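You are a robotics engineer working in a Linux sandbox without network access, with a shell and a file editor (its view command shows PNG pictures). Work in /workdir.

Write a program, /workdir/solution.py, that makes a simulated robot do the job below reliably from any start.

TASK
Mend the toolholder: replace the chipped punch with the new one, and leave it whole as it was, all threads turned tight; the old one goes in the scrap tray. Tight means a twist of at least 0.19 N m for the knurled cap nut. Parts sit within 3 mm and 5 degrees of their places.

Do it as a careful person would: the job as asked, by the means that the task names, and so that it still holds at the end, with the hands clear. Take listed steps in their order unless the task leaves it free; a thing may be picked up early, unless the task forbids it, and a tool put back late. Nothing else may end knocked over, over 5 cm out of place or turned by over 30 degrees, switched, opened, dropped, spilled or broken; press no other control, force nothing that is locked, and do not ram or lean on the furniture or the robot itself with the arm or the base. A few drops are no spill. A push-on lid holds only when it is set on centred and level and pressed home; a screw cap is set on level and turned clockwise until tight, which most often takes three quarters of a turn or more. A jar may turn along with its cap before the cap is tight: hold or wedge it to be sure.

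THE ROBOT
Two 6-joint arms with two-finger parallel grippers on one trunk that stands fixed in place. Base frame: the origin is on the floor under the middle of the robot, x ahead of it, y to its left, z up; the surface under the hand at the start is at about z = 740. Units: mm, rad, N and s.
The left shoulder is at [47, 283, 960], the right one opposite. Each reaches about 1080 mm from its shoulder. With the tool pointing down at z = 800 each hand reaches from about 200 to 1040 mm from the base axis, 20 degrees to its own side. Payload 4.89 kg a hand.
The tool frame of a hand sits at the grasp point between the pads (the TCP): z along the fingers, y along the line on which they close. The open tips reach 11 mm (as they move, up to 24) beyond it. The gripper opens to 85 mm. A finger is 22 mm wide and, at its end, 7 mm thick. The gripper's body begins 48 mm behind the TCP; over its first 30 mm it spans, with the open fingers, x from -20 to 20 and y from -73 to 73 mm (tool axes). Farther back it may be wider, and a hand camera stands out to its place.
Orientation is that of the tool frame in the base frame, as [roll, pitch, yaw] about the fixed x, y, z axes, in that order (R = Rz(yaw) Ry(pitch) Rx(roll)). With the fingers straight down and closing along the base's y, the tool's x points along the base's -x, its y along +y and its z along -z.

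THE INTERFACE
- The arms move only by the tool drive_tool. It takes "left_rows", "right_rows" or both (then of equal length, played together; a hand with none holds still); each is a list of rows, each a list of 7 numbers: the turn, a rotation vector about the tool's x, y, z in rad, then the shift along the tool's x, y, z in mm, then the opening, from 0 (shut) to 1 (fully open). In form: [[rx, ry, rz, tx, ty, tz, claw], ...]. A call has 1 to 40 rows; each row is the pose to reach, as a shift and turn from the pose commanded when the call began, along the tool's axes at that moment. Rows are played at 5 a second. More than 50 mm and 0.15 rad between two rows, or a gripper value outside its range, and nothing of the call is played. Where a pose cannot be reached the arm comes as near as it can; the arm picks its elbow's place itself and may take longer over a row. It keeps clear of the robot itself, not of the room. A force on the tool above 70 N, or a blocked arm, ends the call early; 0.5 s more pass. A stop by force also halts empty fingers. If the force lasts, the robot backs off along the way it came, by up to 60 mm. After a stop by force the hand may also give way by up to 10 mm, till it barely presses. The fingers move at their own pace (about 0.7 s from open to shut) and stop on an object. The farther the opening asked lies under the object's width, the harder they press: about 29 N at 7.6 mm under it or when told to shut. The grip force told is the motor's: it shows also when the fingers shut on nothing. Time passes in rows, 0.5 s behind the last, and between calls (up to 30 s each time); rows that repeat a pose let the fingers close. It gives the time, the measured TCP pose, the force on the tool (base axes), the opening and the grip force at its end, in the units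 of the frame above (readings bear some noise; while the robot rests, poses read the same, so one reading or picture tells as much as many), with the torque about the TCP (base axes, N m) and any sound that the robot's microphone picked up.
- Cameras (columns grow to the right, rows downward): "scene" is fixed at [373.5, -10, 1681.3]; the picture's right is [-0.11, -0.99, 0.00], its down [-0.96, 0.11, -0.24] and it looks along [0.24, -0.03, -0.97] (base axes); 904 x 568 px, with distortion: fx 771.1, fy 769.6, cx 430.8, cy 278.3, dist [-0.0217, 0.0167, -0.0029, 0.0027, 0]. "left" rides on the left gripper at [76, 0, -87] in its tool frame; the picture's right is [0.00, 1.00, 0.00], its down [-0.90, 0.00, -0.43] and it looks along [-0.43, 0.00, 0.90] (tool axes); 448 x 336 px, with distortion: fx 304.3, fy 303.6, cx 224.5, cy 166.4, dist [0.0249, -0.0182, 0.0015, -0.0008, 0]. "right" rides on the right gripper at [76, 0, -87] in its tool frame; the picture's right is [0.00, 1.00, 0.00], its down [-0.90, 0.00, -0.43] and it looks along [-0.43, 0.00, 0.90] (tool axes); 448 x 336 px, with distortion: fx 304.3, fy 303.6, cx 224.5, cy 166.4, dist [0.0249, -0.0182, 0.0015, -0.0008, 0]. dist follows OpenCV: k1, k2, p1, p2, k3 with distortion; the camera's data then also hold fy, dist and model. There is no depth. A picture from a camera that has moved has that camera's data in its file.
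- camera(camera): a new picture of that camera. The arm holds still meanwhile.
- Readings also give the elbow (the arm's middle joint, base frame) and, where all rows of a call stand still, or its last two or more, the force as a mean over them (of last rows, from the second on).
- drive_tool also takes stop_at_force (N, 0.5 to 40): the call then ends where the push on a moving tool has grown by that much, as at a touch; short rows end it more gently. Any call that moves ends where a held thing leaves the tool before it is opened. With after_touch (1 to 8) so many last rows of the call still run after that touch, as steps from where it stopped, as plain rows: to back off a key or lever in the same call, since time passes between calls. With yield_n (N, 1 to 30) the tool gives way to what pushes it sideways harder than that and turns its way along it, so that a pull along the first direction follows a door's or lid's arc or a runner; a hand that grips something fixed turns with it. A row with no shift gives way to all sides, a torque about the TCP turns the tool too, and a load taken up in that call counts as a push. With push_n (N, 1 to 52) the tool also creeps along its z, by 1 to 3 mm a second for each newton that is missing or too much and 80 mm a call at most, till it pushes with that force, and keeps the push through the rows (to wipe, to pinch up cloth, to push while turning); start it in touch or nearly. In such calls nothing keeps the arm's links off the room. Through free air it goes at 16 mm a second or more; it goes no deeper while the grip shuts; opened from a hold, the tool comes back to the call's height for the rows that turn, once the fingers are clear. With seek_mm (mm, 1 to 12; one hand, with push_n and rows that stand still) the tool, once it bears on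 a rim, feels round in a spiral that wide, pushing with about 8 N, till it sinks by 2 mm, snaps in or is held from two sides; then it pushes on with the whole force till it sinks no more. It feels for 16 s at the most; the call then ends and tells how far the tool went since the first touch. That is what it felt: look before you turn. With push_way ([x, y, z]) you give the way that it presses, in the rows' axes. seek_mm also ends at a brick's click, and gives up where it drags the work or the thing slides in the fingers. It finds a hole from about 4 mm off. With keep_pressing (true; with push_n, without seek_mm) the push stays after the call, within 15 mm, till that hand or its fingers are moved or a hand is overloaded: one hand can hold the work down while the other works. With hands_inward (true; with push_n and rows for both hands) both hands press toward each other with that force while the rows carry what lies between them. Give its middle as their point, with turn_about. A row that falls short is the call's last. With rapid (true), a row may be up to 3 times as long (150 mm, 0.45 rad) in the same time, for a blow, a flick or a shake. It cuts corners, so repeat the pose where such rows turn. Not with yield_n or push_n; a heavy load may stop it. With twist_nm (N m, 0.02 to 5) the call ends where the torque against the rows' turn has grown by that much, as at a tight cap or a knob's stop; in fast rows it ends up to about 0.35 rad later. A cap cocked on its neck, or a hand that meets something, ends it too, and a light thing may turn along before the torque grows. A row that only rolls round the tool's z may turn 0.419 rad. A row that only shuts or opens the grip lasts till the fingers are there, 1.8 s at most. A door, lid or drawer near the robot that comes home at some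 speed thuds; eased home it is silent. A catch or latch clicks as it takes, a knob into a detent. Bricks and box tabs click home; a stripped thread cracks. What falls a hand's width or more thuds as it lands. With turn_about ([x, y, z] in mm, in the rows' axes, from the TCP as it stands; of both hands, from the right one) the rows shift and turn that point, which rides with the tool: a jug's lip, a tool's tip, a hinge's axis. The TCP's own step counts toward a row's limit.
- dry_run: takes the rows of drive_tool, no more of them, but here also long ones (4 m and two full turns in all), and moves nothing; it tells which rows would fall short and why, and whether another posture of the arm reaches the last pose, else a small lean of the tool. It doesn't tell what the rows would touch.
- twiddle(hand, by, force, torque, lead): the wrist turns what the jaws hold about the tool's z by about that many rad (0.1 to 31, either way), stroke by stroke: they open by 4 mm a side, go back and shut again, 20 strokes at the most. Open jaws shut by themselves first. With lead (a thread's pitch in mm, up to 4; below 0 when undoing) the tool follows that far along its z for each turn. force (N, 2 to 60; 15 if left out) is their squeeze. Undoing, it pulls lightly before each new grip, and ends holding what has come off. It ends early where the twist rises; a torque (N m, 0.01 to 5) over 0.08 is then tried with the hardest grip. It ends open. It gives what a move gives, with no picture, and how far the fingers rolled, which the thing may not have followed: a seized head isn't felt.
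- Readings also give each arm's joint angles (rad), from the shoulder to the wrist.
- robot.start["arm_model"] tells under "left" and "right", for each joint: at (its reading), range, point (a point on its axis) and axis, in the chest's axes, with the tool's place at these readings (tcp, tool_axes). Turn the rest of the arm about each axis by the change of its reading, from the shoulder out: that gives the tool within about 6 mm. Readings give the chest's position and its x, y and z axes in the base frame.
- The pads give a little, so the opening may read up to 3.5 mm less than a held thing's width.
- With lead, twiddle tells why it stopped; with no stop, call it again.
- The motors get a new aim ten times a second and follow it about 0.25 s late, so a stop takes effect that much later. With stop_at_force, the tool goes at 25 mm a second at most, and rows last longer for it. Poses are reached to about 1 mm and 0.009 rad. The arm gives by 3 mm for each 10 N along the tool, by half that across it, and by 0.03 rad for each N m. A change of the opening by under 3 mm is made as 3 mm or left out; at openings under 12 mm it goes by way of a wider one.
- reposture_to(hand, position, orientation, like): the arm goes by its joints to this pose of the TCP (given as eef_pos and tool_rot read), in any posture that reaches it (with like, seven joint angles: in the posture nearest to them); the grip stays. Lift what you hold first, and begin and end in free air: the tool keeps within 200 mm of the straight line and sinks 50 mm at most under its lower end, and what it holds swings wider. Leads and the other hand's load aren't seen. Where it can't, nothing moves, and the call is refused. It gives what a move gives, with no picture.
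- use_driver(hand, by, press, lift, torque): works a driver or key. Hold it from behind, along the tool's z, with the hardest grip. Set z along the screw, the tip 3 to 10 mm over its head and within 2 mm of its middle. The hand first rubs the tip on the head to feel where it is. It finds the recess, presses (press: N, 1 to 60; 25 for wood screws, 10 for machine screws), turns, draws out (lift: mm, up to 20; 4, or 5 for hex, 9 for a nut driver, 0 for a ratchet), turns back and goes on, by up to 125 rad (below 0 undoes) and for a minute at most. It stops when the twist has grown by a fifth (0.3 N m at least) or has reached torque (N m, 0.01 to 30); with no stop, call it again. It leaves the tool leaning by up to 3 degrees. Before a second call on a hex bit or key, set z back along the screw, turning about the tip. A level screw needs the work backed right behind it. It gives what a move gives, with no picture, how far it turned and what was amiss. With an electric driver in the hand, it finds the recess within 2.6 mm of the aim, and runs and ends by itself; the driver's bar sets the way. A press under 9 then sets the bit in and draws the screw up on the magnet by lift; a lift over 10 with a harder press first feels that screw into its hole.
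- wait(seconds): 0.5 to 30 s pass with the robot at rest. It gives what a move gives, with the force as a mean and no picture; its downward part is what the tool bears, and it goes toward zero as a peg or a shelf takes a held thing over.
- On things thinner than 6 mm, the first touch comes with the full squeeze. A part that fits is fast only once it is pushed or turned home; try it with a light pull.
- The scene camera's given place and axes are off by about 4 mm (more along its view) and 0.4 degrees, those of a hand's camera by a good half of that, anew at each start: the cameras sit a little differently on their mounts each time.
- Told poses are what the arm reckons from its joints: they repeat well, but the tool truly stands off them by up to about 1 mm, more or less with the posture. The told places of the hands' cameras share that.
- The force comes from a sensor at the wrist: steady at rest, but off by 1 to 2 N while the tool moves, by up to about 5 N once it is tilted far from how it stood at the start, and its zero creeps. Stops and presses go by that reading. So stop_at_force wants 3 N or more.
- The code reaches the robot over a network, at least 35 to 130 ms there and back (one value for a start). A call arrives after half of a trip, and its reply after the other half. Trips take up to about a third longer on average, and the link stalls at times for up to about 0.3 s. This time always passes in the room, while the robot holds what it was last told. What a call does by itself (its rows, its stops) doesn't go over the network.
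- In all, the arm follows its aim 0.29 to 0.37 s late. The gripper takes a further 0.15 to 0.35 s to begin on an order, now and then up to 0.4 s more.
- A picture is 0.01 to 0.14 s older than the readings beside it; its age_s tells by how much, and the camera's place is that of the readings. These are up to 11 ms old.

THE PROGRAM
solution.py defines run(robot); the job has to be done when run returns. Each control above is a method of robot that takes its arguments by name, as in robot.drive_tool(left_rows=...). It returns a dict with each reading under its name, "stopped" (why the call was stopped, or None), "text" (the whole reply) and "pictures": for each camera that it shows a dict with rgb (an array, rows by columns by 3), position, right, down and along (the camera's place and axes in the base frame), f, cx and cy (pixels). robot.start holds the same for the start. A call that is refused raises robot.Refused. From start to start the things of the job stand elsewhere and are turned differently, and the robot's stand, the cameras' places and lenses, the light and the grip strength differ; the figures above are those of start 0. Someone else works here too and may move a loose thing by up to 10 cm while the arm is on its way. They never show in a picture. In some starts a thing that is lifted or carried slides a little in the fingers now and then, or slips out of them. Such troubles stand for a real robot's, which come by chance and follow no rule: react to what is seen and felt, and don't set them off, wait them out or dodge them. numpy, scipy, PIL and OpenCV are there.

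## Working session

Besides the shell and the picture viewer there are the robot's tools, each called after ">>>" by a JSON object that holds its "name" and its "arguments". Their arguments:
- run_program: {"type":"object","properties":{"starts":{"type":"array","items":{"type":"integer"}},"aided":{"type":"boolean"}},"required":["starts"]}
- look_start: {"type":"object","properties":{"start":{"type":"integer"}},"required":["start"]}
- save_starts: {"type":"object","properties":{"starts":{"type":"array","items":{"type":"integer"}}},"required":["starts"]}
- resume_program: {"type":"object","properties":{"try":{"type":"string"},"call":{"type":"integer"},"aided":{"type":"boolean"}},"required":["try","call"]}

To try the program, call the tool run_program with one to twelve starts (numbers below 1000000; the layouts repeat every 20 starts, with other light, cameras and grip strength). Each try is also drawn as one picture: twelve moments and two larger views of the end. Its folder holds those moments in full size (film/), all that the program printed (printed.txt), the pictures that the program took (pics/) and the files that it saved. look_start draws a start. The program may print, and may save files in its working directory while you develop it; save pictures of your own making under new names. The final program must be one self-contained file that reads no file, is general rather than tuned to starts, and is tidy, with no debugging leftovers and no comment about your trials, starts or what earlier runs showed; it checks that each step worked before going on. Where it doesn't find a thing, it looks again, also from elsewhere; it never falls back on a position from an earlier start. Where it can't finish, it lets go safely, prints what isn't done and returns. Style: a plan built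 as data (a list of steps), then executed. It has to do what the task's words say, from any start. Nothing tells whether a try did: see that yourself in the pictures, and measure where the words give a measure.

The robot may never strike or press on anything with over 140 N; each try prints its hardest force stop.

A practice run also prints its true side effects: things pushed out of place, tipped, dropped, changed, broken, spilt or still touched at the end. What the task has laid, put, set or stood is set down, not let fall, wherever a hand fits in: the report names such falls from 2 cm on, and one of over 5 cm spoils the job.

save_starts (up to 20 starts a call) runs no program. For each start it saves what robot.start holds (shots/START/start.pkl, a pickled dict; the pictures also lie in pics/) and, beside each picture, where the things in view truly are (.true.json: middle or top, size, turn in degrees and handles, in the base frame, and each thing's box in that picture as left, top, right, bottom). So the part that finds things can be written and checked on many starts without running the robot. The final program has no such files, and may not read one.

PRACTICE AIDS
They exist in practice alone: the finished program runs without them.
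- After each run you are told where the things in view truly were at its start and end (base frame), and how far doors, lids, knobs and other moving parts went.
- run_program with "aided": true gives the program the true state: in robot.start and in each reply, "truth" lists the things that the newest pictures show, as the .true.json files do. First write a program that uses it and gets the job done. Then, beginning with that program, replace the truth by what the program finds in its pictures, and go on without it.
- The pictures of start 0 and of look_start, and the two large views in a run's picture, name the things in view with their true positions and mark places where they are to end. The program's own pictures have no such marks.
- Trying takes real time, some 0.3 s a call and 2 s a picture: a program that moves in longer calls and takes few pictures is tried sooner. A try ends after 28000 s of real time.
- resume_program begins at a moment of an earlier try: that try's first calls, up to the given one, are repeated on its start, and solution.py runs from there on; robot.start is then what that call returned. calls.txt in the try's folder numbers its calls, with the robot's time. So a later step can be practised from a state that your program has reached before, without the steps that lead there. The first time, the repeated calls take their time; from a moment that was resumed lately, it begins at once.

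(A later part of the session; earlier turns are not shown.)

>>> {"name": "run_program", "arguments": {"starts": [1,4,10], "aided": true}}

```text
start 1: the program ran to its end; ended at 267 s after 170 calls; force stops 0; side effects: none; picture: runs/007_start1/film.png
truly, at the start (base frame, mm): punch middle [715.0, 131.0, 789.0], turned 31.0 degrees; knurled cap nut middle [660.0, 10.0, 805.0], turned -90.0 degrees; chipped punch middle [660.0, 10.0, 807.0], turned -90.0 degrees; holder scrap top [670.0, -185.0, 756.0], turned -90.0 degrees; scrap tray middle [670.0, -185.0, 766.0], turned -90.0 degrees; toolholder middle [660.0, 10.0, 774.0], turned -90.0 degrees; toolholder board middle [660.0, 10.0, 749.0], turned -90.0 degrees
truly, at the end (base frame, mm): punch middle [660.0, 10.0, 807.0], turned 30.0 degrees; knurled cap nut middle [660.0, 10.0, 804.0], turned -173.0 degrees; chipped punch middle [670.0, -160.0, 793.0], turned -89.0 degrees; holder scrap top [670.0, -185.0, 756.0], turned -90.0 degrees; toolholder middle [660.0, 10.0, 774.0], turned -91.0 degrees; toolholder board middle [660.0, 10.0, 749.0], turned -90.0 degrees; scrap tray middle [670.0, -185.0, 766.0], turned -90.0 degrees; toolholder leaflet middle [908.0, 86.0, 873.0], turned -90.0 degrees; cloth middle [576.0, -670.0, 761.0], its own corners [[486.0, -755.0, 750.0], [486.0, -649.0, 747.0], [654.0, -665.0, 741.0], [588.0, -773.0, 746.0]], 23% lying open
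 [-0.7 -0.1 20.3]
lifted washer t=174 [569.5  20.2 877. ] e [-0.4  0.1  0. ] F [ 0.2  0.2 -0.4] tw 0.0 w 30.8 
hover t=175 [659.1   9.7 876.9] e [-0.7 -0.2 -0.1] F [ 0.   0.2 -0.4] tw 0.03 w 30.8 
    hover washer [660.0, 10.0, 857.0] tilt 0 in hand [-0.9  0.3 19.9]
in, off by -0.6 t=179 [660.3   9.8 832.4] e [ 0.3 -0.2  0. ] F [-0.3 -0.3  1.1] tw -0.02 w 30.8 stopped in row 12 (left hand): the force on the tool changed by as much as was asked; the 
    inserted washer [661.0, 10.0, 812.0] tilt 0 in hand [-0.6  0.2 20.4]
    stack washer [661.0, 10.0, 812.0] tilt 0 in hand [-0.9  0.2 74.7]
    find nut [576.0, 100.0, 768.0] tilt 0 in hand [ 1.000e-01 -3.000e-01  1.184e+02]
    find nut [576.0, 100.0, 768.0] tilt 0 in hand [ 5.000e-01 -1.000e-01  1.089e+02]
    gripped nut [576.0, 100.0, 768.0] tilt 0 in hand [-0.1 -0.1 14.1]
lifted nut t=192 [576.1 100.3 881.3] e [ 0.1  0.2 -0.5] F [ 0.4  0.  -2.4] tw -0.01 w 48.3 
hover t=194 [660.1  10.1 882.2] e [0.1 0.1 0.2] F [ 0.3  0.4 -2.3] tw 0.01 w 48.3 
    hover nut [660.0, 10.0, 868.0] tilt 0 in hand [ 0.1 -0.1 14.2]
in, off by 6.7 t=198 [660.2  10.  824.7] e [ 0.2 -0.  -0. ] F [ 0.7 -0.3 -1.2] tw 0.02 w 48.3 stopped in row 17 (left hand): the force on the tool changed by as much as was asked; the 
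    inserted nut [660.0, 10.0, 811.0] tilt 0 in hand [ 0.2  0.  13.7]
stroke t=209 [660.    9.9 822.9] e [0. 0. 0.] F [-0.2  0.1  3.4] tw 0.07 w 48.8 
    screwing nut [660.0, 10.0, 810.0] tilt 0 in hand [-0.  -0.1 12.9]
stroke t=222 [660.2  10.1 820.5] e [0. 0. 0.] F [0.  0.5 2.1] tw 0.06 w 48.8 
    screwing nut [660.0, 10.0, 808.0] tilt 0 in hand [-0.2  0.1 12.5]
stroke t=235 [660.    9.9 817.9] e [0. 0. 0.] F [-0.9  0.8  5.1] tw 0.06 w 48.8 
    screwing nut [660.0, 10.0, 807.0] tilt 0 in hand [-0.  -0.1 10.9]
stroke t=248 [659.8   9.9 815. ] e [0. 0. 0.] F [-0.1  0.8  4.4] tw 0.05 w 48.8 
    screwing nut [660.0, 10.0, 805.0] tilt 0 in hand [ 0.2 -0.1 10. ]
stroke t=261 [660.5  10.5 812.1] e [0. 0. 0.] F [-1.2  1.5  0.2] tw -0.31 w 48.8 stopped in row 18 (left hand): the torque grew by the amount asked; the commanded pose is 
    screwing nut [660.0, 10.0, 804.0] tilt 0 in hand [-0.7 -0.   8.1]
tight t=262 [660.3  10.5 812.2] e [-0.2  0.   0.1] F [-0.9  0.9  0.5] tw 0.04 w 48.8 
tight t=263 [660.3  10.6 812.2] e [-0.2  0.1  0.1] F [ 0.7 -0.1  0.3] tw 0.27 w 48.8 
tight t=264 [660.3  10.6 812.3] e [-0.2  0.1  0.2] F [ 0.2 -0.4  0.5] tw 0.42 w 48.8 
    end nut [660.0, 10.0, 804.0] tilt 0 in hand [ 0.2  0.7 88.5]

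start 4: the program ran to its end; ended at 277 s after 190 calls; force stops 0; side effects: none; picture: runs/007_start4/film.png
truly, at the start (base frame, mm): punch middle [631.0, 234.0, 789.0], turned -125.0 degrees; knurled cap nut middle [660.0, 110.0, 805.0], turned -90.0 degrees; chipped punch middle [660.0, 110.0, 807.0], turned -90.0 degrees; holder scrap top [670.0, -85.0, 756.0], turned -90.0 degrees; scrap tray middle [670.0, -85.0, 766.0], turned -90.0 degrees; toolholder middle [660.0, 110.0, 774.0], turned -90.0 degrees; toolholder board middle [660.0, 110.0, 749.0], turned -90.0 degrees; cloth middle [576.0, -570.0, 761.0], its own corners [[486.0, -655.0, 750.0], [486.0, -549.0, 747.0], [654.0, -565.0, 741.0], [588.0, -673.0, 746.0]], 23% lying open; toolholder leaflet middle [904.0, 133.0, 873.0], turned -90.0 degrees
truly, at the end (base frame, mm): punch middle [661.0, 110.0, 807.0], turned -126.0 degrees; knurled cap nut middle [660.0, 110.0, 804.0], turned 175.0 degrees; chipped punch middle [670.0, -61.0, 793.0], turned -84.0 degrees; holder scrap top [670.0, -85.0, 756.0], turned -90.0 degrees; toolholder middle [660.0, 110.0, 774.0], turned -90.0 degrees; toolholder board middle [660.0, 110.0, 749.0], turned -90.0 degrees; scrap tray middle [670.0, -85.0, 766.0], turned -90.0 degrees; toolholder leaflet middle [904.0, 133.0, 873.0], turned -90.0 degrees; cloth middle [576.0, -570.0, 761.0], its own corners [[486.0, -655.0, 750.0], [486.0, -549.0, 747.0], [654.0, -565.0, 741.0], [588.0, -673.0, 746.0]], 23% lying open
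.0] tilt 0 in hand [ -0.9   9.6 132.3]
    find nut [575.0, 208.0, 768.0] tilt 0 in hand [  0.4   0.8 119.4]
    find nut [575.0, 208.0, 768.0] tilt 0 in hand [ -0.5  -0.3 109.1]
    gripped nut [575.0, 207.0, 768.0] tilt 0 in hand [-0.2 -0.9 14. ]
lifted nut t=199 [574.7 208.  881. ] e [-0.2  0.  -0.8] F [-0.3  0.  -2.6] tw -0.02 w 48.9 
hover t=200 [659.9 110.4 882.7] e [-0.1  0.3  0.5] F [-0.4 -0.3 -2.1] tw -0.01 w 48.9 
    hover nut [660.0, 110.0, 869.0] tilt 0 in hand [-0.1 -0.4 13.7]
in, off by 6.6 t=204 [659.9 110.5 824.6] e [-0.1  0.5 -0. ] F [ 0.  -0.1 -2.4] tw 0.0 w 48.9 stopped in row 17 (left hand): the force on the tool changed by as much as was asked; the 
    inserted nut [660.0, 110.0, 811.0] tilt 0 in hand [-0.1 -0.5 13.6]
stroke t=214 [660.2 110.3 823.4] e [0. 0. 0.] F [-0.2  1.   2.7] tw 0.04 w 48.9 
    screwing nut [660.0, 110.0, 810.0] tilt 0 in hand [-0.2  0.3 13.4]
stroke t=226 [660.7 110.4 820.9] e [0. 0. 0.] F [2.7 3.1 4.3] tw 0.05 w 48.9 
    screwing nut [660.0, 110.0, 808.0] tilt 0 in hand [-0.7  0.4 12.9]
stroke t=238 [660.2 110.6 818.8] e [0. 0. 0.] F [2.1 3.2 4.2] tw 0.06 w 48.9 
    screwing nut [660.0, 110.0, 807.0] tilt 0 in hand [-0.2  0.6 11.8]
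stroke t=252 [660.  110.2 816.3] e [0. 0. 0.] F [1.6 5.7 4. ] tw 0.05 w 48.9 
    screwing nut [660.0, 110.0, 805.0] tilt 0 in hand [ 0.   0.2 11.3]
stroke t=264 [659.4 108.5 813. ] e [0. 0. 0.] F [-2.6 -1.8 -0.3] tw -0.14 w 48.3 stopped in row 18 (left hand): the torque grew by the amount asked; the commanded pose is 
    screwing nut [660.0, 110.0, 804.0] tilt 0 in hand [ 1.6 -0.2  9. ]
tight t=265 [660.  109.2 812.9] e [ 0.6  0.7 -0.1] F [-1.9 -2.1 -0.7] tw 0.11 w 48.3 
tight t=266 [659.9 109.2 812.9] e [ 0.5  0.7 -0.1] F [-0.8 -3.5 -0.1] tw 0.19 w 48.3 
tight t=267 [659.9 109.3 812.9] e [ 0.5  0.8 -0.1] F [-0.1 -3.2 -0.1] tw 0.14 w 48.3 
tight t=268 [659.9 109.4 813. ] e [0.5 0.9 0. ] F [-2.2 -3.2  0. ] tw 0.18 w 48.3 
tight t=269 [659.8 109.4 813. ] e [0.4 0.9 0. ] F [-3.4 -2.8 -0.4] tw 0.24 w 48.9 
tight t=270 [659.8 109.5 813. ] e [0.4 1.  0. ] F [-5.5  0.  -0.5] tw 0.31 w 48.9 
tight t=271 [659.7 109.5 813. ] e [0.3 1.  0. ] F [-3.1 -0.4 -0.3] tw 0.29 w 48.9 
tight t=272 [659.6 109.4 813. ] e [0.2 0.9 0. ] F [-4.8  0.2 -0.2] tw 0.39 w 48.9 
tight t=273 [659.5 109.4 813. ] e [0.1 0.9 0. ] F [-4.  -0.4 -0.4] tw 0.4 w 48.9 
tight t=274 [659.2 109.4 813. ] e [-0.2  0.9  0. ] F [-4.8 -0.6 -0.5] tw 0.44 w 48.9 
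    end nut [660.0, 110.0, 804.0] tilt 0 in hand [ 0.6  0.3 89.7]

start 10: the program ran to its end; ended at 262 s after 181 calls; force stops 0; side effects: none; picture: runs/007_start10/film.png
truly, at the start (base frame, mm): punch middle [609.0, 155.0, 789.0], turned 45.0 degrees; knurled cap nut middle [610.0, 60.0, 805.0], turned -90.0 degrees; chipped punch middle [610.0, 60.0, 807.0], turned -90.0 degrees; holder scrap top [620.0, -135.0, 756.0], turned -90.0 degrees; toolholder middle [610.0, 60.0, 774.0], turned -90.0 degrees; scrap tray middle [620.0, -135.0, 766.0], turned -90.0 degrees; toolholder leaflet middle [865.0, 88.0, 873.0], turned -91.0 degrees; toolholder board middle [610.0, 60.0, 749.0], turned -90.0 degrees
truly, at the end (base frame, mm): punch middle [610.0, 60.0, 807.0], turned 44.0 degrees; knurled cap nut middle [610.0, 60.0, 804.0], turned -178.0 degrees; chipped punch middle [620.0, -110.0, 793.0], turned -89.0 degrees; holder scrap top [620.0, -135.0, 756.0], turned -90.0 degrees; toolholder middle [610.0, 60.0, 774.0], turned -91.0 degrees; toolholder board middle [610.0, 60.0, 749.0], turned -90.0 degrees; scrap tray middle [620.0, -135.0, 766.0], turned -90.0 degrees; toolholder leaflet middle [865.0, 88.0, 873.0], turned -91.0 degrees; cloth middle [526.0, -620.0, 761.0], its own corners [[436.0, -705.0, 750.0], [436.0, -599.0, 747.0], [604.0, -615.0, 741.0], [538.0, -723.0, 746.0]], 23% lying open
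.0, 69.0, 756.0] tilt 0 in hand [-0.6 -0.5 21. ]
lifted washer t=173 [519.4  69.  877.1] e [-0.5  0.   0.1] F [ 0.8  0.3 -0.2] tw -0.03 w 30.9 
hover t=175 [610.   59.8 876.9] e [ 0.  -0.2 -0.1] F [ 0.2  0.4 -0.8] tw -0.02 w 30.9 
    hover washer [611.0, 60.0, 856.0] tilt 0 in hand [-1.   0.2 20.9]
in, off by -0.1 t=178 [610.1  60.  832.9] e [0.1 0.  0. ] F [0.1 0.5 0.4] tw -0.01 w 30.9 stopped in row 12 (left hand): the force on the tool changed by as much as was asked; the 
    inserted washer [611.0, 60.0, 812.0] tilt 0 in hand [-0.9 -0.  20.9]
    stack washer [611.0, 60.0, 812.0] tilt 0 in hand [-1.2  0.1 74.6]
    find nut [524.0, 150.0, 768.0] tilt 0 in hand [  0.5   0.7 119.3]
    find nut [524.0, 150.0, 768.0] tilt 0 in hand [  0.2   0.3 109.4]
    gripped nut [524.0, 150.0, 768.0] tilt 0 in hand [ 0.1  0.1 13.9]
lifted nut t=191 [523.4 150.4 881.9] e [-0.5  0.3 -0.1] F [ 0.3 -0.8 -2.5] tw -0.03 w 48.9 
hover t=192 [610.3  59.6 881.9] e [ 0.2 -0.3 -0.1] F [ 0.4  0.2 -2.1] tw -0.03 w 48.9 
    hover nut [610.0, 59.0, 868.0] tilt 0 in hand [ 0.3 -0.6 13.9]
in, off by 6.2 t=196 [610.   60.2 824.2] e [-0.   0.2  0. ] F [ 0.8 -0.4 -1.5] tw -0.01 w 48.9 stopped in row 17 (left hand): the force on the tool changed by as much as was asked; the 
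    inserted nut [610.0, 60.0, 811.0] tilt 0 in hand [-0.  -0.2 13.2]
stroke t=207 [610.1  60.4 823.1] e [0. 0. 0.] F [0.6 0.5 2.8] tw 0.03 w 48.9 
    screwing nut [610.0, 60.0, 810.0] tilt 0 in hand [-0.1  0.4 13.1]
stroke t=219 [610.6  59.9 820.5] e [0. 0. 0.] F [3.2 0.7 2.3] tw 0.02 w 48.9 
    screwing nut [610.0, 60.0, 808.0] tilt 0 in hand [-0.6 -0.  12.5]
stroke t=232 [609.3  59.9 817.9] e [0. 0. 0.] F [-0.7  2.3  4.6] tw 0.03 w 48.9 
    screwing nut [610.0, 60.0, 807.0] tilt 0 in hand [ 0.7 -0.2 10.9]
stroke t=244 [610.2  60.  814. ] e [0. 0. 0.] F [-1.1  2.4  3.3] tw 0.02 w 48.9 
    screwing nut [610.0, 60.0, 805.0] tilt 0 in hand [-0.2  0.   9. ]
stroke t=256 [610.2  60.1 811.5] e [0. 0. 0.] F [ 1.2 -1.1  0. ] tw -0.52 w 48.3 stopped in row 18 (left hand): the torque grew by the amount asked; the commanded pose is 
    screwing nut [610.0, 60.0, 804.0] tilt 0 in hand [-0.2 -0.1  7.5]
tight t=257 [610.2  60.1 811.4] e [ 0.   0.  -0.1] F [ 1.  -0.4 -0.3] tw 0.12 w 48.3 
tight t=258 [610.3  60.1 811.3] e [ 0.1  0.  -0.2] F [ 0.2 -0.2 -0.1] tw 0.26 w 48.3 
tight t=259 [610.3  60.2 811.3] e [ 0.1  0.1 -0.2] F [ 1.1 -0.8  0.3] tw 0.54 w 48.9 
    end nut [610.0, 60.0, 804.0] tilt 0 in hand [-0.2  0.4 87.4]
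```

```bash
cd /workdir; for s in 1 4 10; do echo == $s; grep -E 'LOST|lost|gripped|    lifted|    carried|    hover|off by|inserted' runs/007_start$s/printed.txt | cut -c1-110 | awk '{printf "%s\n",$0}' | sed -E 's/ \[[0-9., ]*\] tilt/ tilt/; s/t=[0-9]+ .*//; s/in hand //' | tr -s ' ' | tr '\n' ';' ; echo; done; ls runs/007_start1
```

```text
== 1
 gripped nut tilt 0 [-0. 0.3 13.5]; lifted nut tilt 0 [-0.2 -0.4 13.2]; carried nut tilt 0 [-0.4 -0.2 13.3]; gripped washer tilt 1 [-0.2 -0.6 20.9]; lifted washer tilt 1 [-0.2 0.2 21.3]; carried washer tilt 1 [ 0.5 -0. 20.8]; gripped sleeve tilt 0 [ 0.4 -0.6 29. ]; lifted sleeve tilt 0 [ 1.1 0. 28.7]; carried sleeve [570.0, -50.0, 773.0] tilt 1 [ 0.4 -0.2 29.3]; gripped old tilt 0 [-0.2 -0.4 28.8]; lifted old tilt 0 [-0.2 -0.5 28.7]; carried old [670.0, -161.0, 800.0] tilt 0 [-0.1 -0.2 28.5]; gripped new tilt 0 [ 0.5 0.1 28.6]; hover new tilt 0 [ 1. 0.6 28.6];in, off by -0.5 ; inserted new tilt 0 [ 0.3 -0.1 28.5]; gripped sleeve [570.0, -50.0, 767.0] tilt 0 [-0.3 -0.5 29.1]; hover sleeve tilt 0 [-0.4 0.1 29. ];in, off by 16.2 ; inserted sleeve tilt 0 [ 0.3 0.2 29.2]; gripped washer tilt 0 [-0.7 -0.1 20.3]; hover washer tilt 0 [-0.9 0.3 19.9];in, off by -0.6 ; inserted washer tilt 0 [-0.6 0.2 20.4]; gripped nut tilt 0 [-0.1 -0.1 14.1]; hover nut tilt 0 [ 0.1 -0.1 14.2];in, off by 6.7 ; inserted nut tilt 0 [ 0.2 0. 13.7];
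== 4
 gripped nut tilt 0 [ 0.7 1. 13.4]; lifted nut tilt 0 [ 0.6 0.4 13.7]; carried nut tilt 0 [ 1.1 -1. 14.1]; gripped washer tilt 0 [ 0.3 -0.8 21.3]; lifted washer tilt 0 [-0. -1.2 21.2]; carried washer tilt 0 [ 0.4 -0.7 20.9]; gripped sleeve tilt 0 [ 0.1 -1.2 28.8]; lifted sleeve tilt 0 [-0.1 -1.5 28.9]; carried sleeve tilt 0 [ 0.4 -0.4 29.3]; gripped old tilt 0 [-0. -1.1 29. ]; lifted old tilt 0 [-0.4 -1.2 29.2]; carried old [670.0, -61.0, 798.0] tilt 0 [ 0.5 -1.1 29.7]; gripped new tilt 0 [-0.4 -0.1 29.5]; hover new tilt 0 [-0.1 -0.9 29.3];in, off by 0.6 ; inserted new tilt 0 [-0.4 -0.9 29.6]; gripped sleeve tilt 0 [ 0. -1. 28.6]; hover sleeve tilt 0 [-0.2 -0.4 28.9];in, off by 15.1 ; inserted sleeve tilt 0 [-0.2 -0.3 28.1]; gripped washer tilt 0 [ 0.2 -0.8 21.1]; hover washer tilt 0 [ 0.6 -0.3 21.2];in, off by 0.1 ; inserted washer tilt 0 [ 0.1 -0.8 21.1]; gripped nut tilt 0 [-0. -1.1 12.8]; lost nut tilt 0 [ -1. 9. 113.];LOST nut; lost nut tilt 0 [ -0.9 9.6 132.3]; gripped nut tilt 0 [-0.2 -0.9 14. ]; hover nut tilt 0 [-0.1 -0.4 13.7];in, off by 6.6 ; inserted nut tilt 0 [-0.1 -0.5 13.6];
== 10
 gripped nut tilt 0 [ 0.2 0. 13.8]; lifted nut tilt 0 [ 0.1 0.4 13.7]; carried nut tilt 0 [ 0.9 0.3 14. ]; gripped washer tilt 0 [-0.2 0. 21. ]; lifted washer tilt 0 [-0.3 0.1 21.3]; carried washer tilt 1 [ 0.2 -0.2 21.4]; gripped sleeve tilt 0 [ 0.5 -0.1 29.2]; lifted sleeve tilt 1 [ 0.3 -0.3 47.9];LOST sleeve; lost sleeve tilt 0 [ 1.000e-01 -3.000e-01 1.074e+02]; gripped sleeve tilt 0 [-0.4 0. 28.9]; lifted sleeve tilt 0 [-1. -0.1 29.5]; carried sleeve tilt 0 [-0.4 0.3 28.6]; gripped old tilt 0 [ 0. 0. 28.6]; lifted old tilt 0 [ 0.7 -0.4 28.8]; carried old [620.0, -110.0, 800.0] tilt 0 [ 0. 0.3 28.4]; gripped new tilt 0 [ 0.3 0.1 29.1]; hover new tilt 0 [ 0.4 0.2 28.9];in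, off by 0.0 ; inserted new tilt 0 [ 0.9 -0.1 29. ]; gripped sleeve tilt 0 [ 0.4 0.3 28.8]; hover sleeve tilt 0 [ 0.1 -0. 29.2];in, off by -0.2 ; inserted sleeve tilt 0 [ 0. -0.1 28.8]; gripped washer tilt 0 [-0.6 -0.5 21. ]; hover washer tilt 0 [-1. 0.2 20.9];in, off by -0.1 ; inserted washer tilt 0 [-0.9 -0. 20.9]; gripped nut tilt 0 [ 0.1 0.1 13.9]; hover nut tilt 0 [ 0.3 -0.6 13.9];in, off by 6.2 ; inserted nut tilt 0 [-0. -0.2 13.2];
calls.txt
film
film.png
log.pkl
pics
printed.txt
solution.py
```

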